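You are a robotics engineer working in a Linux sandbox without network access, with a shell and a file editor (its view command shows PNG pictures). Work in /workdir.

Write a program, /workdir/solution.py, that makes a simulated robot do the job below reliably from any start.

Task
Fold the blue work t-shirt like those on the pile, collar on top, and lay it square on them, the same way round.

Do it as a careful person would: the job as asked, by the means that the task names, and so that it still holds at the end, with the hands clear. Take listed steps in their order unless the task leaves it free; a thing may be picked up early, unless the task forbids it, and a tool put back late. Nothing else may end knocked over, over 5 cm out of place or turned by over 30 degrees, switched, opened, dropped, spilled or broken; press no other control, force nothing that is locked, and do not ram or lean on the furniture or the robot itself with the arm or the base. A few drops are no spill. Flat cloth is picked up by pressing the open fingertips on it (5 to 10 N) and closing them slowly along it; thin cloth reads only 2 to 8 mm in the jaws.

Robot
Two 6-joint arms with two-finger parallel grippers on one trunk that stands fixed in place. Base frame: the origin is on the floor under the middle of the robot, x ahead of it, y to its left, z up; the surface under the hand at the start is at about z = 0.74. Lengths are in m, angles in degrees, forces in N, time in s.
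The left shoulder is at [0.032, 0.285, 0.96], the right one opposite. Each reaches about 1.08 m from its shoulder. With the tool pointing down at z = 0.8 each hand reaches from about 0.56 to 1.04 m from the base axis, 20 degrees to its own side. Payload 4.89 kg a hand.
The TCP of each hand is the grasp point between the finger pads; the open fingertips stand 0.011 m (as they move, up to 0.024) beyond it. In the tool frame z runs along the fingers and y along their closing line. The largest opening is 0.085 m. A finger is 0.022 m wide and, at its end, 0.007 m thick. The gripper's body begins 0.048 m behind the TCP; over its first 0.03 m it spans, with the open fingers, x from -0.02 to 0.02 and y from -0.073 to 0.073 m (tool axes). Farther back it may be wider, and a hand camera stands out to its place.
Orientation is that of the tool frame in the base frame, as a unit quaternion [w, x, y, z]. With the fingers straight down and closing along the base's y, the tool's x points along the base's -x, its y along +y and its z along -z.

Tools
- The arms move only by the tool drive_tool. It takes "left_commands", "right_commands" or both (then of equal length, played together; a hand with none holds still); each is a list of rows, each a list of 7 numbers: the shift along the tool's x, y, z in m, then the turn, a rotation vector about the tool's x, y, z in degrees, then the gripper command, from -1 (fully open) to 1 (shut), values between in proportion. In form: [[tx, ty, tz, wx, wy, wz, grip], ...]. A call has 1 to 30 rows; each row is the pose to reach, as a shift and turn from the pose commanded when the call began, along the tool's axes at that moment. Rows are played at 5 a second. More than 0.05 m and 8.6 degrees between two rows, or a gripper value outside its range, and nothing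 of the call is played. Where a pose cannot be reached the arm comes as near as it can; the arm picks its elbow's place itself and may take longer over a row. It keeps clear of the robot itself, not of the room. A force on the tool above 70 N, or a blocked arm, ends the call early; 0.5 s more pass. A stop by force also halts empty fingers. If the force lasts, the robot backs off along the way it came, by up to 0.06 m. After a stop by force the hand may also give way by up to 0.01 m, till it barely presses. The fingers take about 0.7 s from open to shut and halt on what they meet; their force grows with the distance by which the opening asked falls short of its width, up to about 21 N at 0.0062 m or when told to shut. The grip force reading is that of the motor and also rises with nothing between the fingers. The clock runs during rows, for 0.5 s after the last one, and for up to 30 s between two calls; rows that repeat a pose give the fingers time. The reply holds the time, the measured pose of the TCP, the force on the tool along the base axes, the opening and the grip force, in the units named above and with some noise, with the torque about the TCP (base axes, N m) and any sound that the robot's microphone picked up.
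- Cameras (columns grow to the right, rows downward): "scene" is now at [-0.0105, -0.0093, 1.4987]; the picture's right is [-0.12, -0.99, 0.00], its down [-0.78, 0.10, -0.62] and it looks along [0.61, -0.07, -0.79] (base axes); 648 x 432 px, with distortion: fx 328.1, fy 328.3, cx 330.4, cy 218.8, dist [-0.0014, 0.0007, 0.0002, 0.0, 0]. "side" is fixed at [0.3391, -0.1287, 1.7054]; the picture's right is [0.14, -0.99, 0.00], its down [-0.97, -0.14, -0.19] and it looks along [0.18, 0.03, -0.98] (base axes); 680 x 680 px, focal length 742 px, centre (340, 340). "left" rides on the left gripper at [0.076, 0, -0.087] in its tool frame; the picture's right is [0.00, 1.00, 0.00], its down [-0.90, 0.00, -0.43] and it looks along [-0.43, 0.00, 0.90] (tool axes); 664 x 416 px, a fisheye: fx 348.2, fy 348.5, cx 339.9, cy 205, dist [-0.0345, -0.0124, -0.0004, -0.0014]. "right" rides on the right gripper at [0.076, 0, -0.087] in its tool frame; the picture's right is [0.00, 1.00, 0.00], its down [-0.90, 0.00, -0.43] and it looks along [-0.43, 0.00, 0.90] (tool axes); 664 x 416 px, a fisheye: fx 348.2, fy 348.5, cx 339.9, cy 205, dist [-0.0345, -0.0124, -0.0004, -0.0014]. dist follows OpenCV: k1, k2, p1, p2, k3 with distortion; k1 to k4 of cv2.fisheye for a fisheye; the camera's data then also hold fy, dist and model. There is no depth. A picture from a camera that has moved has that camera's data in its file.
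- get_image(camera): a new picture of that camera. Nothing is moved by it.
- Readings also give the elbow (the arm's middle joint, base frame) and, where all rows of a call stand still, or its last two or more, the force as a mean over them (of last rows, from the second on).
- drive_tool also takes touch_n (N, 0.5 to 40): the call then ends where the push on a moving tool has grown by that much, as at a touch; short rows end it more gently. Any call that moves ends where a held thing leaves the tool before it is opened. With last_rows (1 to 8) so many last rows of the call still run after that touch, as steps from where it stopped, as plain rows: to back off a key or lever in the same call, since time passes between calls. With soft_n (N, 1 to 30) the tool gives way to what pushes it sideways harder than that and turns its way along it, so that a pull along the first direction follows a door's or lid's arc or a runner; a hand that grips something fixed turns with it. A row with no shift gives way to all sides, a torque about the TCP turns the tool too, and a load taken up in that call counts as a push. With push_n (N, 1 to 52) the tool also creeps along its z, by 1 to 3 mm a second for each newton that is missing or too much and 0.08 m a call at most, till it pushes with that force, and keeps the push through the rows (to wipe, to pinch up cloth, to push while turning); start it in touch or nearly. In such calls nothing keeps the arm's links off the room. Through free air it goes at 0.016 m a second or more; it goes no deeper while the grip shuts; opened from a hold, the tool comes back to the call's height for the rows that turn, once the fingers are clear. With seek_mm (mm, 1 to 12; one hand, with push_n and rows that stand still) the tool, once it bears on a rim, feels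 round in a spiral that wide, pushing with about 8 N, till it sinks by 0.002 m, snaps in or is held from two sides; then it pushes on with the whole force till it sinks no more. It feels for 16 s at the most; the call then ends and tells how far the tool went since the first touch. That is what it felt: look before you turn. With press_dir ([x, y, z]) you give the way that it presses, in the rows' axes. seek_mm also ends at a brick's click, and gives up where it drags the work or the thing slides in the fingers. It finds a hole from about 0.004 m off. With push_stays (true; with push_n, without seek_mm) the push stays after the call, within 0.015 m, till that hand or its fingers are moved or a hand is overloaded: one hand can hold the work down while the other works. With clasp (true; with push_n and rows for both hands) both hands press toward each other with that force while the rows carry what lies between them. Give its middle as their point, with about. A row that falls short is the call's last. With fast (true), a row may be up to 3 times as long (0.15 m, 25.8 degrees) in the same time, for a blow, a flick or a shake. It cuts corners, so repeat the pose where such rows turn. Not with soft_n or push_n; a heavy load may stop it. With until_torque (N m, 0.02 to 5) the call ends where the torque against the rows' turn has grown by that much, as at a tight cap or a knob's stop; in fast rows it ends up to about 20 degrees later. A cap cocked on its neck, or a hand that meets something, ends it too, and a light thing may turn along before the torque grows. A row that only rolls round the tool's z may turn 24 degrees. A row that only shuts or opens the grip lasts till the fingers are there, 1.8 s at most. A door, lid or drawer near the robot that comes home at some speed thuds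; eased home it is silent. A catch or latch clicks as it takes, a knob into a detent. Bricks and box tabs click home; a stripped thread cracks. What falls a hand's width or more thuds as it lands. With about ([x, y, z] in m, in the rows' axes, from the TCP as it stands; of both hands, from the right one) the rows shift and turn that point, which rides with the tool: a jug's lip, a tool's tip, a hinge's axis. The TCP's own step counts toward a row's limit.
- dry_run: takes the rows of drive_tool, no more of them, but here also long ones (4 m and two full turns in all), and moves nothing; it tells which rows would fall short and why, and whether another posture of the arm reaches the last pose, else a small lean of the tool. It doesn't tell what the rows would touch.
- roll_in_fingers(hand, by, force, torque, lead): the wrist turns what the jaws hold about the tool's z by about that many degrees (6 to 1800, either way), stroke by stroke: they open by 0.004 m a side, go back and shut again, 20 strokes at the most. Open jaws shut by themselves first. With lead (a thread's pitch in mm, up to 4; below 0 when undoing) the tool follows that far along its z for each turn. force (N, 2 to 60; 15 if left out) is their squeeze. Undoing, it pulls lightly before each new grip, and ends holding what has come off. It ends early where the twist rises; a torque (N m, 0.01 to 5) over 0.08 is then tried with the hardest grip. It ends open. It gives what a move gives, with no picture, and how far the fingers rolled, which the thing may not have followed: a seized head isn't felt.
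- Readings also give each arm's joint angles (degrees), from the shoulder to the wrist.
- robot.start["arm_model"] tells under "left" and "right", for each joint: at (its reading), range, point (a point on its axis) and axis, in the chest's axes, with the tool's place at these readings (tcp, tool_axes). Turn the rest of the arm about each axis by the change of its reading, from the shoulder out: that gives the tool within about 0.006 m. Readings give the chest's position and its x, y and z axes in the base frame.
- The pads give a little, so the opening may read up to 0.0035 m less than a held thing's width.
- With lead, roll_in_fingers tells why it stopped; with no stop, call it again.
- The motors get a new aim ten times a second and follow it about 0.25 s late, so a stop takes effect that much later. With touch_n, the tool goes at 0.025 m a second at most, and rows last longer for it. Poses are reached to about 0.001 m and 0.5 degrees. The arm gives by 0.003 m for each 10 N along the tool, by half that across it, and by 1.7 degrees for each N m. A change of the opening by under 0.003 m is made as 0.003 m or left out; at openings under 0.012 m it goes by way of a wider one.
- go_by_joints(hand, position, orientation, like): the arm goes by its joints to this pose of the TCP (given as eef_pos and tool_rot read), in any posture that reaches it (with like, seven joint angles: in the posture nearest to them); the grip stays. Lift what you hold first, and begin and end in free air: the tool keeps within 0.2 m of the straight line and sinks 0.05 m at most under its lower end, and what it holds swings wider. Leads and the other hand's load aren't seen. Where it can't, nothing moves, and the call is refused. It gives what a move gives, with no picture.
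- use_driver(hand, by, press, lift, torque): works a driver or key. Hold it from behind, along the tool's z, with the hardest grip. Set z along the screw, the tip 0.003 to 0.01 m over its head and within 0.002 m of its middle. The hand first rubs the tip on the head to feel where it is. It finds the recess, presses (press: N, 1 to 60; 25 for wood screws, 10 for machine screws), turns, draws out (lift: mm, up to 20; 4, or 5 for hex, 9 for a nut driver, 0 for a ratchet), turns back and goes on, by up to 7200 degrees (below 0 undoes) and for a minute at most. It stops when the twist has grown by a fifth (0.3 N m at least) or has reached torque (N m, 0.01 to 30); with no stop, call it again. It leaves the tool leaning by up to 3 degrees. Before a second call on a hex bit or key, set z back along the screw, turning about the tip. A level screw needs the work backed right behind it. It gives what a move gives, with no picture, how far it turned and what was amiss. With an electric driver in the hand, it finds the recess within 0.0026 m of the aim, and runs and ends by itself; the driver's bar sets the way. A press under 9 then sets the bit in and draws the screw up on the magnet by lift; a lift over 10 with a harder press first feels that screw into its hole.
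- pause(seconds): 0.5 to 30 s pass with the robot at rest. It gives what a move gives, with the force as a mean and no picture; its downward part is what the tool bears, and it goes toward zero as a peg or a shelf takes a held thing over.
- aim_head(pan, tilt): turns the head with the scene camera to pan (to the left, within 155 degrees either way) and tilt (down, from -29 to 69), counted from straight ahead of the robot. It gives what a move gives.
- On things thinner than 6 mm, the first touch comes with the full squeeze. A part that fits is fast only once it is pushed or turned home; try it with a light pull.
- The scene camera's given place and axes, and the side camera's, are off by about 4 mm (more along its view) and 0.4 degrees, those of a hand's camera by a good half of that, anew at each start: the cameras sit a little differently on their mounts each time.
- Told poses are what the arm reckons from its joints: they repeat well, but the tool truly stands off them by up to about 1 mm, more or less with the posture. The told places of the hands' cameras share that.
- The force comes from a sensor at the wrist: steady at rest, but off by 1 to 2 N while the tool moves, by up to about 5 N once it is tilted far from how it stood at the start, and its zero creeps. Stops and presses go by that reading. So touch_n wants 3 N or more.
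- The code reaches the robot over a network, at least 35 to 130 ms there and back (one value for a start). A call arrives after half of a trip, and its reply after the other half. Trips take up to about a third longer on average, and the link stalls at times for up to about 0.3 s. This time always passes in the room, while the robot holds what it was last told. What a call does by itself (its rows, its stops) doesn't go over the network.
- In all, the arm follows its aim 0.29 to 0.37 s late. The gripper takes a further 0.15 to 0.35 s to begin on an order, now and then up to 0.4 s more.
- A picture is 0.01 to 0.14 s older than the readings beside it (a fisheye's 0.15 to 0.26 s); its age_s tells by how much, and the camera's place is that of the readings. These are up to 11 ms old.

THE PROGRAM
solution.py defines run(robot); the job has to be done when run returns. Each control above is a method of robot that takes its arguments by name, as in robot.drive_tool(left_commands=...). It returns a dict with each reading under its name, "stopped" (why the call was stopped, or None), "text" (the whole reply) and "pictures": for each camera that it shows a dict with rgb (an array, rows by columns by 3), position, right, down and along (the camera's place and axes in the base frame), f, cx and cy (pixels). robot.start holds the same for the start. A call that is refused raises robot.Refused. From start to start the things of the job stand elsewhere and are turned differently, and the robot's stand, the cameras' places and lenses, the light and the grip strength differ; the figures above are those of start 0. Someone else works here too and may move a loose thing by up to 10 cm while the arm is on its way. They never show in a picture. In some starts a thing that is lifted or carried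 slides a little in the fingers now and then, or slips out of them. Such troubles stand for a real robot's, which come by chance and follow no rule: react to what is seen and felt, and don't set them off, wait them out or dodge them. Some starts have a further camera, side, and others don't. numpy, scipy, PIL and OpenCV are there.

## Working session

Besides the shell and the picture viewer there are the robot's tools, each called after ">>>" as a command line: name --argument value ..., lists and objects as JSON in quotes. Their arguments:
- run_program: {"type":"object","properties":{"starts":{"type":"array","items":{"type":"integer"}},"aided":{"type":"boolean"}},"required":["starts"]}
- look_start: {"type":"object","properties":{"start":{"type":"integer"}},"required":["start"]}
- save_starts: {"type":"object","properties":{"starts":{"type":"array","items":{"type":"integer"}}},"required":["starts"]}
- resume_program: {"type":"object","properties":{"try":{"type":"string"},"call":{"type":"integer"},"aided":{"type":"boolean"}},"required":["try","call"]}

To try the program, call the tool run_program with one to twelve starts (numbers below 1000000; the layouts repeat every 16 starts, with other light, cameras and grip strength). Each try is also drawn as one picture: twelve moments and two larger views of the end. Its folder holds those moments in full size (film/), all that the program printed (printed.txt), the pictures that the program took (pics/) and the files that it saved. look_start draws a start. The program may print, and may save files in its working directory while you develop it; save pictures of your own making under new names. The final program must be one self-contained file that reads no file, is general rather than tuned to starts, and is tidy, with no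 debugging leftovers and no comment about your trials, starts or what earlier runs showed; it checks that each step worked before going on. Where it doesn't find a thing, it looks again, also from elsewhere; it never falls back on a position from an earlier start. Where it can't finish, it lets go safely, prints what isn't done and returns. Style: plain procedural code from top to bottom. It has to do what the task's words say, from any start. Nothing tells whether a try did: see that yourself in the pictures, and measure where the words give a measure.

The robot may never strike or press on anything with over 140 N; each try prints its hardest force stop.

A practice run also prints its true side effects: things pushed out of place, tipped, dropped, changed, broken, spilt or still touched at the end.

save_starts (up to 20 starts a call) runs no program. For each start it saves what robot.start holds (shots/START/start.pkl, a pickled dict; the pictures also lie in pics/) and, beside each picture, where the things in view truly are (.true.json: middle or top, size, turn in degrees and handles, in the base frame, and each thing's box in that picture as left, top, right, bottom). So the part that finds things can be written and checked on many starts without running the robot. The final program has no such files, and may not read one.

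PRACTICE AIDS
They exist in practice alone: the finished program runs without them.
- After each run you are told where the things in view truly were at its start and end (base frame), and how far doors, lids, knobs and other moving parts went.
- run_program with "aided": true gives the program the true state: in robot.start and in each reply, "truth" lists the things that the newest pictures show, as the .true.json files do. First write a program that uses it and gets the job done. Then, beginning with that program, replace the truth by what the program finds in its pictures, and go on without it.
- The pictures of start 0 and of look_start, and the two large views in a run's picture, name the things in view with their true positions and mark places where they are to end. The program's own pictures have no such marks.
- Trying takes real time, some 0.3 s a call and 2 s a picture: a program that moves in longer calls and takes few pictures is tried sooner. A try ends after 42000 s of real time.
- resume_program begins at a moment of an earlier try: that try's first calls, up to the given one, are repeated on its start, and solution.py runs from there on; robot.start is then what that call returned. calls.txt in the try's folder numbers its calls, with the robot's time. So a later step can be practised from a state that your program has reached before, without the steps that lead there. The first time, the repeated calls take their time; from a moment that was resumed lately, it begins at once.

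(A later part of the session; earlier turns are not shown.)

```bash
cd /workdir && cat dev/core.py
```

```text
import time, pickle  #dbg
from itertools import islice, product

import numpy as np
import cv2
from scipy import ndimage
from scipy.spatial.transform import Rotation

HANDS = ("left", "right")
OTHER = {"left": "right", "right": "left"}
OUT = {"left": 1.0, "right": -1.0}
UP = np.array([0.0, 0.0, 1.0])
TABLE = 0.74
UPPER, FORE, OFFSET, WRIST, TOOL = 0.425, 0.392, 0.127, 0.1, 0.242
FOOT = {"left": np.array([0.06, 0.42, 0.96]), "right": np.array([0.06, -0.42, 0.96])}
CELL = 0.003
GRID = np.stack(np.meshgrid(np.arange(0.1, 1.6, CELL), np.arange(-1.4, 1.3, CELL), indexing="ij"), -1)
TIME_LIMIT = 2000
S = {}


class Trouble(Exception):
    pass


def note(*a):  #dbg
    with open("log.txt", "a") as f:  #dbg
        print(*[np.round(x, 3).tolist() if isinstance(x, (np.ndarray, float)) else x for x in a], file=f)  #dbg


def save(name, im):  #dbg
    S["n"] = S.get("n", 0) + 1  #dbg
    cv2.imwrite(f"d{S['n']:03d}_{name}.png", im)  #dbg


# ---------------------------------------------------------------- geometry

def unit(v):
    v = np.asarray(v, float)
    return v / (np.linalg.norm(v) + 1e-12)


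def heading(deg):
    return np.array([np.cos(np.radians(deg)), np.sin(np.radians(deg))])


def bearing(v):
    return float(np.degrees(np.arctan2(v[1], v[0])))


def wrap(deg, period=360.0):
    return (deg + period / 2) % period - period / 2


def leftward(v):
    return np.array([-v[1], v[0]])


def at(xy, z):
    return np.array([xy[0], xy[1], z])


def turned(axis, deg):
    return Rotation.from_rotvec(unit(axis) * np.radians(deg)).as_matrix()


def down(yaw=0.0, tilt=0.0):
    """Tool pointing down, jaws closing across the heading yaw, fingers tilted toward that heading."""
    return turned(UP, yaw) @ turned([0, -1, 0], tilt) @ np.diag([-1.0, 1.0, -1.0])


def posture(hand, p, R):
    """Joint places of an arm for a tool pose; span is the distance from shoulder to wrist."""
    wrist = np.asarray(p) - TOOL * R[:, 2]
    d = wrist - FOOT[hand]
    pan = np.arctan2(d[1], d[0]) + OUT[hand] * np.arcsin(OFFSET / max(np.hypot(d[0], d[1]), OFFSET))
    ahead = np.array([np.cos(pan), np.sin(pan), 0.0])
    across = np.cross(UP, ahead)
    link = unit(np.cross(R[:, 2], across))
    cuff = wrist - WRIST * link
    r, h = (cuff - FOOT[hand]) @ ahead, cuff[2] - FOOT[hand][2]
    span = np.hypot(r, h)
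    rise = np.arctan2(h, r) + np.arccos(np.clip((UPPER ** 2 + span ** 2 - FORE ** 2) / (2 * UPPER * span), -1, 1))
    roll = np.degrees(np.arctan2(-R[:, 0] @ np.cross(link, R[:, 2]), -R[:, 0] @ link))
    return {"span": span, "roll": roll, "wrist": wrist, "cuff": cuff, "inward": -OUT[hand] * across,
            "elbow": FOOT[hand] + UPPER * (np.cos(rise) * ahead + np.sin(rise) * UP)}


def reaches(hand, p, R, floor=TABLE):
    """Whether an arm can take a pose with its hand above the floor and its links above the pile and clear of the walls."""
    a = posture(hand, p, R)
    if not (0.175 <= a["span"] <= 0.803 and abs(a["roll"]) < 168):
        return False
    bench = S["bench"]
    for k, (*ends, radius) in enumerate(limbs(hand, p, R, 0.045)[4:10]):
        for end in ends:
            if (end[2] - radius < (floor + 0.006 if k < 3 else PILE_TOP + 0.02) or end[0] + radius > bench.get("back", 9) - 0.02
                    or end[1] - radius < bench.get("right", -9) or np.hypot(end[0], end[1]) - radius < 0.08):
                return False
    return True


def leaned(hand, p, R, limit=90, floor=TABLE, wish=0):
    """R leaned away from the arm's foot just as far as it takes to reach p; None where p is out of reach."""
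    axis = np.cross(at(np.asarray(p) - FOOT[hand], 0), UP)
    for angle in sorted(range(-30, limit + 1, 2), key=lambda a: abs(a - wish)):
        if reaches(hand, p, turned(axis, angle) @ R, floor):
            return turned(axis, angle) @ R
    return None


def fingertip(width):
    """How far the fingertips stand beyond the TCP at this opening."""
    return np.sqrt(0.0572 ** 2 - (width / 2 - 0.0049) ** 2) - 0.0326


def limbs(hand, p, R, width):
    """The arm as capsules (end, end, radius), the four of the fingers first."""
    a = posture(hand, p, R)
    side, foot, elbow, cuff = a["inward"], FOOT[hand], a["elbow"], a["cuff"]
    half, z = width / 2, R[:, 2]
    parts = []
    for y in (R[:, 1], -R[:, 1]):
        parts += [(p + y * (half + 0.004) + z * (fingertip(width) - 0.006), p + y * (half + 0.008) - z * 0.02, 0.015),
                  (p + y * (half + 0.015) - z * 0.03, p + y * (half / 2 + 0.03) - z * 0.08, 0.024)]
    return parts + [(p - z * 0.07, p - z * 0.1, 0.035), (p - z * 0.095, p - z * 0.095 + R[:, 0] * 0.08, 0.026),
                    (a["wrist"] - z * 0.02, p - z * 0.09, 0.052), (cuff, a["wrist"], 0.06),
                    (cuff - side * OFFSET, cuff + side * 0.02, 0.058), (elbow, cuff - side * OFFSET, 0.058),
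                    (elbow + side * 0.16, elbow, 0.075), (foot + side * 0.138, elbow + side * 0.131, 0.066),
                    (foot, foot + side * 0.17, 0.075), (foot - UP * 0.15, foot, 0.08)]


def beads(parts):
    """Capsules as rows of spheres: x, y, z, radius."""
    return np.array([[*(a + (b - a) * s), r] for a, b, r in parts
                     for s in np.linspace(0, 1, int(np.linalg.norm(b - a) / (0.6 * r)) + 2)])


def gap(a, b):
    return float((np.linalg.norm(a[:, None, :3] - b[None, :, :3], axis=-1) - a[:, None, 3] - b[None, :, 3]).min())


def best_pair(options, width, before):
    """Of each hand's options (cost, place, turn) the cheapest two that keep the arms apart, also at the poses before them, or None."""
    arms = {}
    for pair in sorted(product(*(range(len(options[h])) for h in HANDS)), key=lambda ks: sum(options[h][k][0] for h, k in zip(HANDS, ks))):
        for h, k in zip(HANDS, pair):
            if (h, k) not in arms:
                arms[h, k] = [beads(limbs(h, *one, width)) for one in (options[h][k][1:], before(h, *options[h][k][1:]))]
        if all(gap(*both) > 0.02 for both in zip(*(arms[key] for key in zip(HANDS, pair)))):
            return {h: options[h][k][1:] for h, k in zip(HANDS, pair)}
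    return None


# ---------------------------------------------------------------- motion

def pose(hand):
    w, x, y, z = S["now"][hand + "_tool_rot"]
    return np.array(S["now"][hand + "_eef_pos"], float), Rotation.from_quat([x, y, z, w]).as_matrix()


def yaw_of(R):
    return bearing(R[:, 1]) - 90


def fingertips(hand):
    p, R = pose(hand)
    return p + R[:, 2] * fingertip(0.0)


def opening(hand):
    return S["now"][hand + "_grip_width"]


def holds(hand):
    return S["jaw"][hand] == 0 and opening(hand) > 0.0012


def both_hold():
    return all(holds(h) for h in HANDS)


def take(reply):
    if "left_eef_pos" in reply:
        S["now"] = reply
    return reply


def play(paths, **options):
    """Play rows of (position, rotation, opening) for one or both hands; returns why it stopped, if it did."""
    count = len(next(iter(paths.values())))
    for first in range(0, count, 30):
        commands = {}
        for hand, path in paths.items():
            p0, R0 = pose(hand)
            commands[hand + "_commands"], last = [], np.zeros(3)
            for p, R, S["jaw"][hand] in path[first:first + 30]:
                spin = Rotation.from_matrix(R0.T @ R).as_rotvec(degrees=True)
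                last = spin - 360 * unit(spin) * (np.linalg.norm(spin - last) > 180)
                commands[hand + "_commands"].append([float(v) for v in (*R0.T @ (p - p0), *last, np.clip(1 - 2 * S["jaw"][hand] / 0.085, -1, 1))])
        t0 = time.time()  #dbg
        r = take(S["robot"].drive_tool(**commands, **options))
        extra = [l for l in r["text"].split("\n") if l and not l.startswith(("left_", "right_", "time_s", "chest", "head", "left joints", "right joints", "truth"))]  #dbg
        if extra: note("   >>", " / ".join(extra)[:300])  #dbg
        note(f"t={r['time_s']:.1f} n={min(30, count - first)} real={time.time() - t0:.0f}", *[f"| {h[0]} {np.round(r[h+'_eef_pos'],3)} F{r[h+'_wrist_force']} w={r[h+'_grip_width']}" for h in HANDS])  #dbg
        if r["stopped"]:
            return r["stopped"]
        if any(np.linalg.norm(pose(h)[0] - paths[h][first:first + 30][-1][0]) > 0.015 for h in paths):
            return "fell short"
    return None


def rows(ways, step):
    """Rows from the present poses through waypoints (position, rotation[, opening]), the hands in step."""
    last = {h: pose(h) for h in ways}
    width = dict(S["jaw"])
    paths = {h: [] for h in ways}
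    for k in range(len(next(iter(ways.values())))):
        legs, count = {}, 1
        for h, way in ways.items():
            (p0, R0), (p, R) = last[h], way[k][:2]
            width[h] = way[k][2] if len(way[k]) > 2 else width[h]
            spin = Rotation.from_matrix(R0.T @ R).as_rotvec()
            rolls = [posture(h, p0 + (p - p0) * s, R0 @ Rotation.from_rotvec(spin * s).as_matrix())["roll"] for s in (0, 0.5, 1)]
            if abs(rolls[1] - (rolls[0] + rolls[2]) / 2) > 130:
                spin -= 2 * np.pi * unit(spin)
            count = max(count, int(np.ceil(max(np.linalg.norm(p - p0) / step, np.degrees(np.linalg.norm(spin)) / max(7.8, 170 * step)))))
            legs[h], last[h] = (p0, R0, p, spin), (p, R)
        for h, (p0, R0, p, spin) in legs.items():
            paths[h] += [(p0 + (p - p0) * s, R0 @ Rotation.from_rotvec(spin * s).as_matrix(), width[h])
                         for s in np.arange(1, count + 1) / count]
    return paths


def move(ways, step=0.045, rest=0, **options):
    """Go through the waypoints in rows of this length and wait there for some rows; returns why it stopped, if it did."""
    paths = {h: path + path[-1:] * rest for h, path in rows(ways, step).items()}
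    why = play(paths, **options, **({"fast": True} if step > 0.046 else {}))
    if why in ("fell short",) or (why and "left the tool" in why):
        why = play(rows({h: way[-1:] for h, way in ways.items()}, min(step, 0.045)), **options)
    return why


def room_along(ways):
    """The least room between the arms on the way through waypoints for both hands."""
    paths = rows(ways, 0.05)
    return min(gap(*(beads(limbs(h, *row)) for h, row in zip(HANDS, both))) for both in zip(*(paths[h] for h in HANDS)))


def park(hand):
    """A pose beside the work from which the arm hides little of the bench."""
    return (*spot(hand, [0.42, 0.62 if hand == "left" else -0.4, 1.05]), 0.045)


def travel(goals, clear=0.12, rest=1):
    """Raise open hands clear of the cloth and bring them to their goals (place, turn, opening) so that the arms keep apart."""
    options = {}
    for h in HANDS:
        p, R = pose(h)
        high = p + R[:, 2] * max(TABLE + clear - p[2], 0) / min(R[2, 2], -0.5)
        risen = (high, next(turn for turn in (leaned(h, high, R), R) if turn is not None))
        if h in goals:
            options[h] = [[risen, via, goals[h]] for via in (goals[h], risen, park(h))]
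        else:
            options[h] = [[(p, R)] * 3] + [[risen, park(h), park(h)]] * (not holds(h))
    best, most = None, -np.inf
    for ks in sorted(product(*(range(len(options[h])) for h in HANDS)), key=sum):
        ways = {h: options[h][k][:3 if any(ks) else 2] for h, k in zip(HANDS, ks)}
        room = room_along(ways)
        if room > most + 0.002:
            best, most = {h: ways[h] for h, k in zip(HANDS, ks) if k or h in goals}, room
        if most > 0.015:
            break
    if most <= 0.015 or any(ks): note("travel", ks, most)  #dbg
    if most < min(0.002, room_along({h: [pose(h)] for h in HANDS}) - 0.002):
        raise Trouble("the arms are in each other's way")
    return move(best, step=0.08, rest=rest)


def spot(hand, p, yaw=0.0, wish=0):
    """A pose at p with the tool as upright as the arm's reach allows, drawn in where p is too far."""
    p = np.asarray(p, float)
    for _ in range(60):
        R = leaned(hand, p, down(yaw), wish=wish)
        if R is not None:
            return p, R
        p = p + 0.01 * unit(FOOT[hand] + [0.45, 0, 0] - p)
    raise Trouble("a place is out of reach")


def carrying(tips, turns, toward, wish=0, floor=TABLE, last=None):
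    """Poses that bring both shut hands' fingertips to these points, coming from the last ones, or None.

    The tools keep these turns but for a lean toward a direction, as near the wish as reach and room allow."""
    def halfway(h, p, R):
        return ((p + last[h][0]) / 2, Rotation.from_matrix([R, last[h][1]]).mean().as_matrix()) if last else (p, R)

    def gets_there(h, p, R):
        if R[2, 2] > -0.3 or not reaches(h, p, R, floor):
            return False
        way = [posture(h, *one) for one in (last[h] if last else (p, R), halfway(h, p, R), (p, R))]
        return way[1]["span"] < 0.81 and np.ptp([a["roll"] for a in way]) < 150

    toward, options = at(toward, 0), {}
    for h in HANDS:
        if np.linalg.norm(tips[h] - FOOT[h]) > 1.14:
            return None
        leans = [(abs(tip - wish) + abs(bank), turned(np.cross(UP, toward), tip) @ turned(toward, bank) @ turns[h])
                 for tip, bank in product(range(-60, 61, 10), repeat=2)]
        leans = [(cost + (0.5 * np.degrees(np.arccos(min(R[:, 2] @ last[h][1][:, 2], 1))) if last else 0), tips[h] - R[:, 2] * fingertip(0.0), R) for cost, R in leans]
        options[h] = list(islice((o for o in sorted(leans, key=lambda o: o[0]) if gets_there(h, *o[1:])), 40))
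    return best_pair(options, 0.03, halfway)


def route(start, stations):
    """The poses of both hands at these stations, each given as for carrying, coming from the start's; None if there is no way."""
    poses = [start]
    for station in stations:
        poses.append(carrying(*station, last=poses[-1]))
        if poses[-1] is None:
            return None
    return {h: [both[h] for both in poses[1:]] for h in HANDS}


def carry(stations, step=0.045, rest=0):
    """Take both hands through these stations; they have to get there and still hold the cloth."""
    ways = route({h: pose(h) for h in HANDS}, stations)
    if ways is None:
        raise Trouble("a place is out of reach")
    if move(ways, step, rest) or not both_hold():
        raise Trouble("the cloth was lost on the way")


def set_jaws(hands, width):
    return play({h: [(*pose(h), width)] for h in hands})


# ---------------------------------------------------------------- pictures

def project(pic, points):
    d = (points - np.asarray(pic["position"])).astype(np.float32)
    x, y, z = (d @ np.asarray(pic[k], np.float32) for k in ("right", "down", "along"))
    k = pic.get("dist")
    if pic.get("model") == "fisheye":
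        r = np.hypot(x, y) + 1e-9
        t = np.arctan2(r, z)
        s = t * np.polyval([k[3], k[2], k[1], k[0], 1], t * t) / r
        u, v, ok = x * s, y * s, t < 0.98
    else:
        u, v = x / np.maximum(z, 0.02), y / np.maximum(z, 0.02)
        r2 = u * u + v * v
        ok = (z > 0.02) & (r2 < 4)
        if k is not None:
            s = np.polyval([k[4], k[1], k[0], 1], r2)
            u, v = u * s + 2 * k[2] * u * v + k[3] * (r2 + 2 * u * u), v * s + k[2] * (r2 + 2 * v * v) + 2 * k[3] * u * v
    u, v = u * pic["f"] + pic["cx"], v * pic.get("fy", pic["f"]) + pic["cy"]
    height, width = pic["rgb"].shape[:2]
    return u, v, ok & (u >= 1) & (v >= 1) & (u <= width - 2) & (v <= height - 2)


def rays(pic, u, v):
    x, y = (u - pic["cx"]) / pic["f"], (v - pic["cy"]) / pic.get("fy", pic["f"])
    z = np.ones_like(x)
    if pic.get("model") == "fisheye":
        k, t = pic["dist"], np.linspace(0, 1.4, 200)
        r = np.hypot(x, y) + 1e-9
        t = np.interp(r, t * np.polyval([k[3], k[2], k[1], k[0], 1], t * t), t)
        x, y, z = x / r * np.sin(t), y / r * np.sin(t), np.cos(t)
    d = np.stack([x, y, z], -1) @ np.array([pic["right"], pic["down"], pic["along"]])
    return d / np.linalg.norm(d, axis=-1, keepdims=True)


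def behind_arms(pic, camera):
    """The pixels that show the robot's own arms."""
    height, width = pic["rgb"].shape[:2]
    d = rays(pic, *np.meshgrid(np.arange(1.5, width, 4), np.arange(1.5, height, 4))).astype(np.float32)
    hit = np.zeros(d.shape[:2], bool)
    for hand in HANDS:
        parts = limbs(hand, *pose(hand), opening(hand))
        for bead in beads(parts[:5] if hand == camera else parts):
            c = (bead[:3] - pic["position"]).astype(np.float32)
            hit |= d @ c > np.sqrt(max(c @ c - bead[3] ** 2, 0))
    return cv2.resize(hit.astype(np.uint8), (width, height), interpolation=cv2.INTER_NEAREST) > 0


def picture(camera, reply=None):
    """A picture with its blue cloth, the yellow and white of the print on it, and the arms marked."""
    reply = reply or take(S["robot"].get_image(camera=camera))
    for t in reply.get("truth", []):  #dbg
        if t["name"].startswith("blue"): S["truth"] = t; note("   truth", camera, t.get("own_corners"), t.get("neck"), t.get("lies_open"), t.get("top_z"))  #dbg
    S["piletruth"] = [(t["centre"], t["yaw"] + 90) for t in reply.get("truth", []) if t["name"].startswith("folded")]  #dbg
    pic = dict(reply["pictures"][camera])
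    tone = np.log(cv2.GaussianBlur(pic["rgb"].astype(np.float32), (0, 0), 0.9) + 4)
    blue, green = tone[..., 2] - tone[..., 1], tone[..., 1] - tone[..., 0]
    cloth = ((blue - 0.6 * green > 0.08) & (blue > 0.11)).astype(np.uint8)
    pic["arms"] = behind_arms(pic, camera).astype(np.uint8)
    pic["cloth"] = ndimage.binary_fill_holes(cv2.morphologyEx(cloth, cv2.MORPH_OPEN, np.ones((3, 3), np.uint8))).astype(np.uint8)
    if camera != "side": S["pk"] = S.get("pk", 0) + 1; pickle.dump({"now": {k: v for k, v in S["now"].items() if k not in ("pictures", "truth", "text")}, "camera": camera, "pile": S["pile"], "bench": S["bench"], "truth": S.get("truth"), "pos": pic["position"], "piletruth": S.get("piletruth"), "pic": {**reply["pictures"][camera], "rgb": cv2.imencode(".png", pic["rgb"])[1]}}, open(f"p{S['pk']:03d}_{camera}.pkl", "wb")); note("   pic", S["pk"], camera)  #dbg
    pic["tone"] = np.stack([tone[..., 1], green, blue], -1)
    return pic


def head_picture(point):
    d = np.asarray(point, float) - S["eye"]
    tilt = np.clip(np.degrees(np.arctan2(-d[2], np.hypot(d[0], d[1]))), -25, 68)
    if np.hypot(bearing(d) - S["gaze"][0], tilt - S["gaze"][1]) > 4:
        S["gaze"] = (bearing(d), float(tilt))
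        take(S["robot"].aim_head(pan=S["gaze"][0], tilt=S["gaze"][1]))
    return picture("scene")


def level(xy, z):
    return np.concatenate([xy, np.full(xy.shape[:-1] + (1,), z)], -1)


def lookup(pic, points):
    """For a sheet of points in the room: where the picture shows cloth, where it shows anything, and the tones."""
    u, v, ok = project(pic, points)
    u, v = u.astype(np.float32), v.astype(np.float32)
    seen = ok & (cv2.remap(pic["arms"] * 255, u, v, cv2.INTER_LINEAR) == 0)
    cloth = seen & (cv2.remap(pic["cloth"] * 255, u, v, cv2.INTER_LINEAR) > 127)
    return cloth, seen, cv2.remap(pic["tone"], u, v, cv2.INTER_LINEAR)


def blobs(mask, least):
    """The filled patches of a mask with at least so many cells, largest first."""
    labels, count = ndimage.label(ndimage.binary_fill_holes(mask))
    sizes = np.bincount(labels.ravel(), minlength=count + 1)
    return [labels == k for k in np.argsort(-sizes) if k and sizes[k] >= least]


def grown(mask, cells):
    return cv2.dilate(mask.astype(np.uint8), cv2.getStructuringElement(cv2.MORPH_ELLIPSE, (2 * cells + 1,) * 2)) > 0


def cell_of(xy):
    return tuple(np.clip(np.round((np.asarray(xy)[:2] - GRID[0, 0]) / CELL).astype(int), 0, np.array(GRID.shape[:2]) - 1))


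def time_left():
    return S["now"]["time_s"] < S["until"]


def begin(robot):
    S.clear()
    S.update(robot=robot, now=robot.start, gaze=(999.0, 999.0), bench={}, pile=None, home=None, stacked=False, tried=[])
    S["jaw"] = {h: opening(h) if opening(h) > 0.015 else 0.0 for h in HANDS}
    S["eye"] = np.array([-0.03, 0.0, 1.48])


def topview(name, pic, marks=(), lines=(), z=TABLE + 0.004, other=None):  #dbg
    im, best = np.zeros(GRID.shape[:2] + (3,), "u1"), np.full(GRID.shape[:2], 99.0)  #dbg
    for q in [pic] + [other] * (other is not None):  #dbg
        u, v, ok = project(q, level(GRID, z))  #dbg
        u[~ok] = -9  #dbg
        cost = np.linalg.norm(level(GRID, z) - q["position"], axis=-1) + 100 * ~ok + 5 * cv2.remap(q["arms"], u.astype("f4"), v.astype("f4"), cv2.INTER_NEAREST)  #dbg
        im[cost < best] = cv2.remap(q["rgb"][..., ::-1].copy(), u.astype("f4"), v.astype("f4"), cv2.INTER_LINEAR)[cost < best]  #dbg
        best = np.minimum(best, cost)  #dbg
    for m in marks: cv2.circle(im, tuple(int(x) for x in cell_of(m)[::-1]), 3, (0, 0, 255), 1)  #dbg
    for l in lines: cv2.polylines(im, [np.array([cell_of(m)[::-1] for m in l], np.int32)], True, (0, 255, 255), 1)  #dbg
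    save(name, im[:400, 130:830][::-1, ::-1])  #dbg
```

```bash
cd /workdir && cat dev/shape.py dev/survey.py dev/grip.py
```

```text
# ---------------------------------------------------------------- the shirt's shape

# Half of the flat shirt's outline from the middle of the neck to the middle of the hem: across, down from the top.
PATTERN = np.array([(0, 0.018), (0.025, 0.016), (0.05, 0.01), (0.072, 0), (0.21, 0.064), (0.372, 0.155), (0.3, 0.277),
                    (0.24, 0.262), (0.238, 0.675), (0, 0.675)])
HALF_BODY, LENGTH = PATTERN[-2]
FOLDED_WIDTH, FOLDED_LENGTH, PILE_TOP = 0.286, 0.372, TABLE + 0.04
# From the top of a shirt to the lowest point of its collar, and to the middle of the folded shirt.
COLLAR_DEPTH, COLLAR_END = 0.105, 0.176


def along_line(corners, gap):
    """Evenly spaced points on a chain of straight lines."""
    run = np.concatenate([[0], np.cumsum(np.linalg.norm(np.diff(corners, axis=0), axis=1))])
    s = np.linspace(0, run[-1], int(run[-1] / gap) + 1)
    return np.stack([np.interp(s, run, corners[:, k]) for k in (0, 1)], -1)


def both_halves(points):  #dbg
    return np.concatenate([points[::-1] * [-1, 1], points])  #dbg


def placed(points, fit):
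    """Pattern points on the bench for a fit (x, y of the top's middle, bearing toward the hem)."""
    points, toward = np.asarray(points, float), heading(fit[2])
    return np.asarray(fit[:2]) + points[..., :1] * leftward(toward) + points[..., 1:] * toward


def outline(shirt):
    contour = max(cv2.findContours(shirt.astype(np.uint8), cv2.RETR_EXTERNAL, cv2.CHAIN_APPROX_NONE)[0], key=len)[:, 0]
    points = ndimage.gaussian_filter1d(GRID[contour[:, 1], contour[:, 0]], 1.0, axis=0, mode="wrap")
    return along_line(np.concatenate([points, points[:1]]), 0.004)[:-1]


def bends(edge, reach=5):
    """The angle by which the outline turns at each point, positive at outer corners."""
    before, after = edge - np.roll(edge, reach, 0), np.roll(edge, -reach, 0) - edge
    return np.degrees(np.arctan2(before[:, 0] * after[:, 1] - before[:, 1] * after[:, 0], (before * after).sum(1)))


def match_collar(shirt, seen, guess, across):
    """The fit, near a guess, at which this stretch of the top edge lies on the outline, and how far it is off."""
    edge = (shirt ^ grown(shirt, 1)) & ~grown(~seen, 1)
    depth = (ndimage.distance_transform_edt(~edge) * np.where(shirt, 1, -1) - 0.5) * CELL
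    line = along_line(np.concatenate([PATTERN[5:0:-1] * [-1, 1], PATTERN[:6]]), 0.008)
    line = line[(line[:, 0] > across[0]) & (line[:, 0] < across[1])]
    points, wanted = np.concatenate([line, line + [0, 0.012]]), np.repeat([0, 0.011], len(line))
    best = np.array(guess, float)
    for reach, step, turn in ((0.11, 0.005, 4.0), (0.006, 0.001, 0.5)):
        shifts = np.stack(np.meshgrid(*[np.arange(-reach, reach + 1e-6, step)] * 2), -1).reshape(-1, 2)
        found = []
        for angle in best[2] + turn * np.arange(-8, 9):
            cells = (placed(points, [*best[:2], angle]) + shifts[:, None] - GRID[0, 0]) / CELL
            miss = np.minimum(np.abs(ndimage.map_coordinates(depth, cells.transpose(2, 0, 1), order=1, cval=-1) - wanted), 0.01).mean(1)
            found.append((miss.min(), *(best[:2] + shifts[miss.argmin()]), angle))
        error, *best = min(found)
    return np.array(best), error


def top_edge(across):
    return float(np.interp(abs(across), *PATTERN[:6].T))


def print_on(cloth, seen, tone):
    """The cells of the light print within a patch of cloth."""
    inner = ~grown(~cloth, 3) & seen
    return inner & (tone[..., 0] > np.median(tone[..., 0][cloth]) + 0.55)


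def edge_scan(pic, starts, way, z=TABLE + 0.004, reach=0.2):
    """Where lines from these points along way leave the cloth; lines that the picture does not settle are dropped."""
    steps = np.arange(0, reach + 0.03, 0.001)
    cloth, seen, _ = lookup(pic, level(starts[:, None] + steps[:, None] * way, z))
    bare = ndimage.minimum_filter1d(seen, 11, axis=1, origin=-5) & ndimage.minimum_filter1d(~cloth, 31, axis=1, origin=-15)
    ends = bare.argmax(1)
    good = bare.any(1) & (ends > 3) & cloth[np.arange(len(starts)), ends - 2]
    return (starts + steps[ends, None] * way)[good]


def edge_line(points, way):
    """A straight line through most of these points, running along way: (point, direction)."""
    if len(points) < 4:
        raise Trouble("an edge of the cloth is not in sight")
    s, d = points @ way, points @ leftward(way)
    i, j = np.triu_indices(len(s), len(s) // 3)
    slope = np.median((d[j] - d[i]) / (s[j] - s[i]))
    return way * s.mean() + leftward(way) * np.median(d - slope * (s - s.mean())), unit(way + slope * leftward(way))


def hem_line(pic, fit, start, end):
    toward = heading(fit[2])
    return edge_line(edge_scan(pic, placed(between([start, LENGTH - 0.1], [end, LENGTH - 0.1], 20), fit), toward), leftward(toward))


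def crossing(first, second):
    return first[0] + first[1] * np.linalg.solve(np.column_stack([first[1], -second[1]]), second[0] - first[0])[0]


def between(a, b, count=12):
    return np.linspace(a, b, count)


# ---------------------------------------------------------------- the bench and what is on it

def bench_edges(pic, seed):
    """Note the first straight colour edges in each direction from a point on the bench."""
    cloth, seen, tone = lookup(pic, level(GRID, TABLE))
    tone = cv2.GaussianBlur(tone * np.float32([1, 4, 2]), (0, 0), 1)
    tone[grown(cloth | ~seen, 7)] = np.nan
    i, j = cell_of(seed)
    for name, axis, way in (("front", 0, -1), ("back", 0, 1), ("right", 1, -1), ("left", 1, 1)):
        band = tone[:, max(j - 100, 0):j + 100] if axis == 0 else tone[max(i - 50, 0):i + 130].transpose(1, 0, 2)
        jumps = np.linalg.norm(band[6:] - band[:-6], axis=-1)
        strong = np.nan_to_num(jumps) > 0.22
        valid = np.isfinite(jumps).sum(1)
        edge = (valid > 30) & (strong.sum(1) > 0.6 * valid)
        order = np.arange((i, j)[axis], len(jumps)) if way > 0 else np.arange((i, j)[axis] - 6, -1, -1)
        blind = np.cumsum(valid[order] <= 30) * CELL
        found = order[edge[order] & (blind < 0.03)]
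        if len(found):
            value = GRID[0, 0, axis] + (found[0] + 3 + 2 * way) * CELL
            S["bench"][name] = (min if way > 0 else max)(value, S["bench"].get(name, value))


def box_of(points):
    """Middle, long axis, length and width of the smallest rectangle round some points."""
    middle, size, angle = cv2.minAreaRect(np.asarray(points, np.float32))
    return np.array(middle, float), heading(angle + (90 if size[0] < size[1] else 0)), max(size), min(size)


def pile_fit(patch, views):
    """The pile's middle and the bearing of its collar end, toward which the yellow of the print lies from the white."""
    middle, axis = box_of(GRID[patch])[:2]
    _, seen, tone = max(views, key=lambda v: print_on(patch, *v[1:]).sum() if (v[1] & patch).sum() > 0.7 * patch.sum() else 0)
    light = print_on(patch, seen, tone)
    if light.sum() < 20:
        raise Trouble("the print on the pile is not in sight")
    blue = tone[..., 2][light]
    lead = -np.mean((blue - blue.mean()) * (GRID[light] @ axis))
    note("lead", lead, light.sum())  #dbg
    return np.array([*middle, bearing(axis * np.sign(lead))])


def survey():
    """Find the bench's edges, the pile and the loose shirt; returns the place of the shirt."""
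    pics = [picture(c, S["robot"].start) for c in ("scene", "left", "right") if c in S["robot"].start["pictures"]]
    scenes = pics[:1]
    ways = {"left": [park("left")], "right": [(*spot("right", [0.5, -0.3, 1.2]), 0.045)]}
    for attempt in range(6):
        move(ways)
        scenes += [head_picture([0.7, y, TABLE]) for y in (0.4, -0.35)]
        pics += scenes[-2:] + [picture("right")]
        views = [lookup(pic, level(GRID, TABLE + 0.02)) for pic in pics]
        seen = np.any([v[1] for v in views], 0)
        cloth = seen & np.all([v[0] | ~v[1] for v in views], 0)
        found = blobs(cloth, 0.004 / CELL ** 2)
        whole = [b for b in found if (grown(b, 3) & ~seen).sum() < 60 and b.sum() * CELL ** 2 > 0.02]
        fill = [b.sum() * CELL ** 2 / np.prod(box_of(GRID[b])[2:]) for b in whole]
        note("survey", [(np.round(GRID[b].mean(0), 3).tolist(), round(b.sum() * CELL ** 2, 3)) for b in found], np.array(fill))  #dbg
        if len(whole) >= 2 and max(fill) > 0.85:
            S["pile"] = pile_fit(whole.pop(int(np.argmax(fill))), views)
            heap = GRID[whole[0]].mean(0)
            for pic in scenes:
                bench_edges(pic, heap)
            note("pile", S["pile"], "bench", {k: round(float(v), 3) for k, v in S["bench"].items()})  #dbg
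            if {"front", "back", "left"} <= set(S["bench"]):
                return heap
        unseen = [grown(b, 3) & ~seen for b in found]
        unseen = [GRID[u].mean(0) for u in unseen if u.sum() >= 60]
        goal = unseen[0] if unseen else np.array([0.55, (-0.6, 0.0)[attempt % 2]])
        ways = {"right": [spot("right", at(goal + [0.05, 0], 1.15))], "left": [spot("left", [0.55, (0.3, 0.7)[attempt % 2], 1.1])]}
        if attempt == 2:
            pics = []
    raise Trouble("the shirt, the pile and the bench were not all found")


# ---------------------------------------------------------------- taking hold of cloth

ANY_TIP = 0.1


def left_end(pile):
    return placed([FOLDED_WIDTH / 2, 0], pile)[1] + FOLDED_LENGTH / 2 * abs(heading(pile[2])[1])


def work_y(span):
    """Where along the bench something so wide lies clear of the pile and best in reach of both hands."""
    return float(max(min(0.0, S["bench"]["left"] - 0.1 - span / 2), left_end(S["pile"]) + 0.04 + span / 2))


def on_pile(xy):
    """The places on the bench that the pile covers or hides from the head."""
    d, axis = xy - S["pile"][:2], heading(S["pile"][2])
    return (np.abs(d @ axis - 0.03) < FOLDED_LENGTH / 2 + 0.06) & (np.abs(d @ leftward(axis) + 0.02) < FOLDED_WIDTH / 2 + 0.05)


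def on_bench(xy):
    bench = S["bench"]
    return (xy[..., 0] > bench["front"] - 0.1) & (xy[..., 0] < bench["back"] + 0.2) & (xy[..., 1] < bench["left"] + 0.05) & ~on_pile(xy)


def shirt_in(pic):
    """The shirt's patch on the bench (or None), the cells that the picture shows, and their tones."""
    cloth, seen, tone = lookup(pic, level(GRID, TABLE + 0.004))
    free = on_bench(GRID)
    found = blobs(cloth & free, 0.004 / CELL ** 2)
    return (found[0] if found else None), seen & free, tone


def see_shirt(near):
    """The shirt on the bench as the head sees it."""
    for y in (near[1], near[1] + 0.4, near[1] - 0.4):
        pic = head_picture([near[0], y, TABLE])
        shirt, seen, tone = shirt_in(pic)
        if shirt is not None:
            S["dbgpic"] = pic  #dbg
            S["shirt"] = GRID[shirt].mean(0)
            return shirt, seen, tone
    raise Trouble("the shirt is not in sight")


def farthest(points, way, depth=0.012):
    along = points @ way
    return points[(along > along.max() - depth) & (np.linalg.norm(points - points[along.argmax()], axis=1) < 0.04)].mean(0)


def touching(xy, R, width, up):
    """The TCP's place when the lowest point of the fingertips is so far above the bench at xy."""
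    return at(xy, TABLE + up + 0.011 * abs(R[2, 0])) - R[:, 2] * fingertip(width)


def grasps(hand, xy, yaw, leeway, exact=False):
    """The ways in which a hand can put both fingertips on the bench at xy, the jaws closing about across yaw."""
    pan, found = bearing(xy - FOOT[hand][:2]), []
    pan = yaw if exact else pan + np.clip(wrap(yaw_of(pose(hand)[1]) - pan), -45, 45)
    for turn in range(-leeway, leeway + 1, 15):
        for tilt in range(-40, 41, 10):
            R = down(pan + wrap(yaw + turn - pan, 180), tilt)
            if xy[0] - 0.03 * abs(R[0, 1]) > S["bench"]["front"] + 0.005 and all(reaches(hand, touching(xy, R, 0.04, up), R) for up in (0, 0.12)):
                found.append((abs(turn) + 1.2 * abs(tilt), touching(xy, R, 0.04, 0.03), R))
    return found


def grasp_turns(targets, leeway, ways=None, yaws=None):
    """Places and turns of the tools for the targets (point, inward) at which the arms keep apart, or None."""
    places = {h: np.maximum(target[0], [S["bench"]["front"] + 0.018, -9]) for h, target in targets.items()}
    options = {h: [(0, *pose(h))] for h in HANDS}
    for h, inner in toward_other(places).items():
        options[h] = grasps(h, places[h] + 0.018 * inner, yaws[h] if yaws else bearing(ways[h]) + 90 if ways else bearing(targets[h][1]), leeway, bool(yaws))
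    poses = best_pair(options, 0.045, lambda h, p, R: (p + 0.09 * UP * (h in targets), R))
    return poses and {h: (places[h], poses[h][1]) for h in targets}


def hover(goals, width):
    """Bring open hands above their goals (place, turn)."""
    return travel({h: (touching(xy, R, width, 0.12), R, width) for h, (xy, R) in goals.items()})


def toward_other(places):
    """For two hands at work close together, the way from each to the other; else nothing."""
    near = len(places) == 2 and np.linalg.norm(places["left"] - places["right"]) < 0.3
    return {h: unit(places[OTHER[h]] - places[h])[:2] if near else np.zeros(2) for h in places}


def pinch(goals, width, inner, raised=0.0):
    """Press the open fingertips on the cloth and close them along the bench; a finger on a hand's inner side stays in place."""
    if move({h: [(touching(xy, R, width, up + raised), R, width) for up in (0.04, 0.008, 0.002, -0.001)] for h, (xy, R) in goals.items()}):
        return
    parts = (0.75, 0.5, 0.25, 0.0, 0.0) if any(inner[h].any() for h in goals) else (0.6, 0.0)
    if play({h: [(touching(xy + inner[h] * width * (1 - s) / 2, R, s * width, raised - 0.001 * (s > 0)), R, s * width) for s in parts] for h, (xy, R) in goals.items()}):
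        set_jaws(goals, 0.0)


def close_look(hand, point, inward, corner):
    """Where the hand's camera finds an edge or a corner that was seen from afar: (point, inward) or None."""
    pic = picture(hand)
    steps = np.arange(-0.12, 0.12, 0.0015)
    area = point + np.stack(np.meshgrid(steps, steps, indexing="ij"), -1)
    found = corner and blobs(lookup(pic, level(area, TABLE + 0.004))[0] & (np.linalg.norm(area - point, axis=-1) < corner + 0.02), 150)
    if found:
        points = area[found[0]]
        end = farthest(points, -inward, 0.004)
        if np.linalg.norm(end - point) < corner:
            return end, unit(points[np.linalg.norm(points - end, axis=1) < 0.035].mean(0) - end)
    if 0 < corner < ANY_TIP:
        return None
    ends = edge_scan(pic, between(*(point + 0.06 * inward + s * leftward(inward) for s in (-0.012, 0.012)), 7), -inward, reach=0.11)
    return (np.median(ends, 0), inward) if len(ends) > 2 else None


def take_hold(targets, leeway=90, width=0.04, inset=0.014, ways=None, yaws=None, least=0.0):
    """Pinch with each hand its target (point on the outline, inward, search radius for a corner or 0 for an edge), at least so thick.

    The jaws close along the edge, or else along the hand's way, which makes the pinch a hinge."""
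    for deeper in (0.0, 0.004, 0.008):
        goals = grasp_turns(targets, leeway, ways, yaws)
        if not goals:
            note("no grasp", targets)  #dbg
            return False
        let_go(targets)
        if hover(goals, max(width, 0.045)):
            return False
        found = {h: close_look(h, *target) for h, target in targets.items()}
        for h in targets: note("target", h, *targets[h], "->", *(found[h] or ()))  #dbg
        if not all(found.values()):
            return False
        for h, (point, inward) in found.items():
            depth = inset / max(inward @ ways[h], 0.7) if ways else inset + 0.004 * (targets[h][2] > 0)
            found[h] = (point + inward * (depth + deeper), inward)
        goals = grasp_turns(found, leeway, ways, yaws)
        if not goals:
            return False
        pinch(goals, width, ways or toward_other({h: xy for h, (xy, _) in goals.items()}))
        targets = {h: target for h, target in targets.items() if not holds(h) or opening(h) < least}
        if not targets:
            return True
    return False


def let_go(hands):
    if any(S["jaw"][h] < 0.02 for h in hands):
        set_jaws(hands, 0.045)


def withdraw(hands):
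    """Open, rise clear of the cloth and go aside."""
    let_go(hands)
    travel({h: park(h) for h in hands}, 0.16, 0)


def look_along(fit, stations, width, height=0.27):
    """The hands' pictures from above the shirt, so far down from its top, looking toward the collar."""
    let_go(stations)
    travel({h: (*spot(h, at(placed(place, fit), TABLE + height), fit[2] + 180), width) for h, place in stations.items()})
    return {h: picture(h) for h in stations}
```

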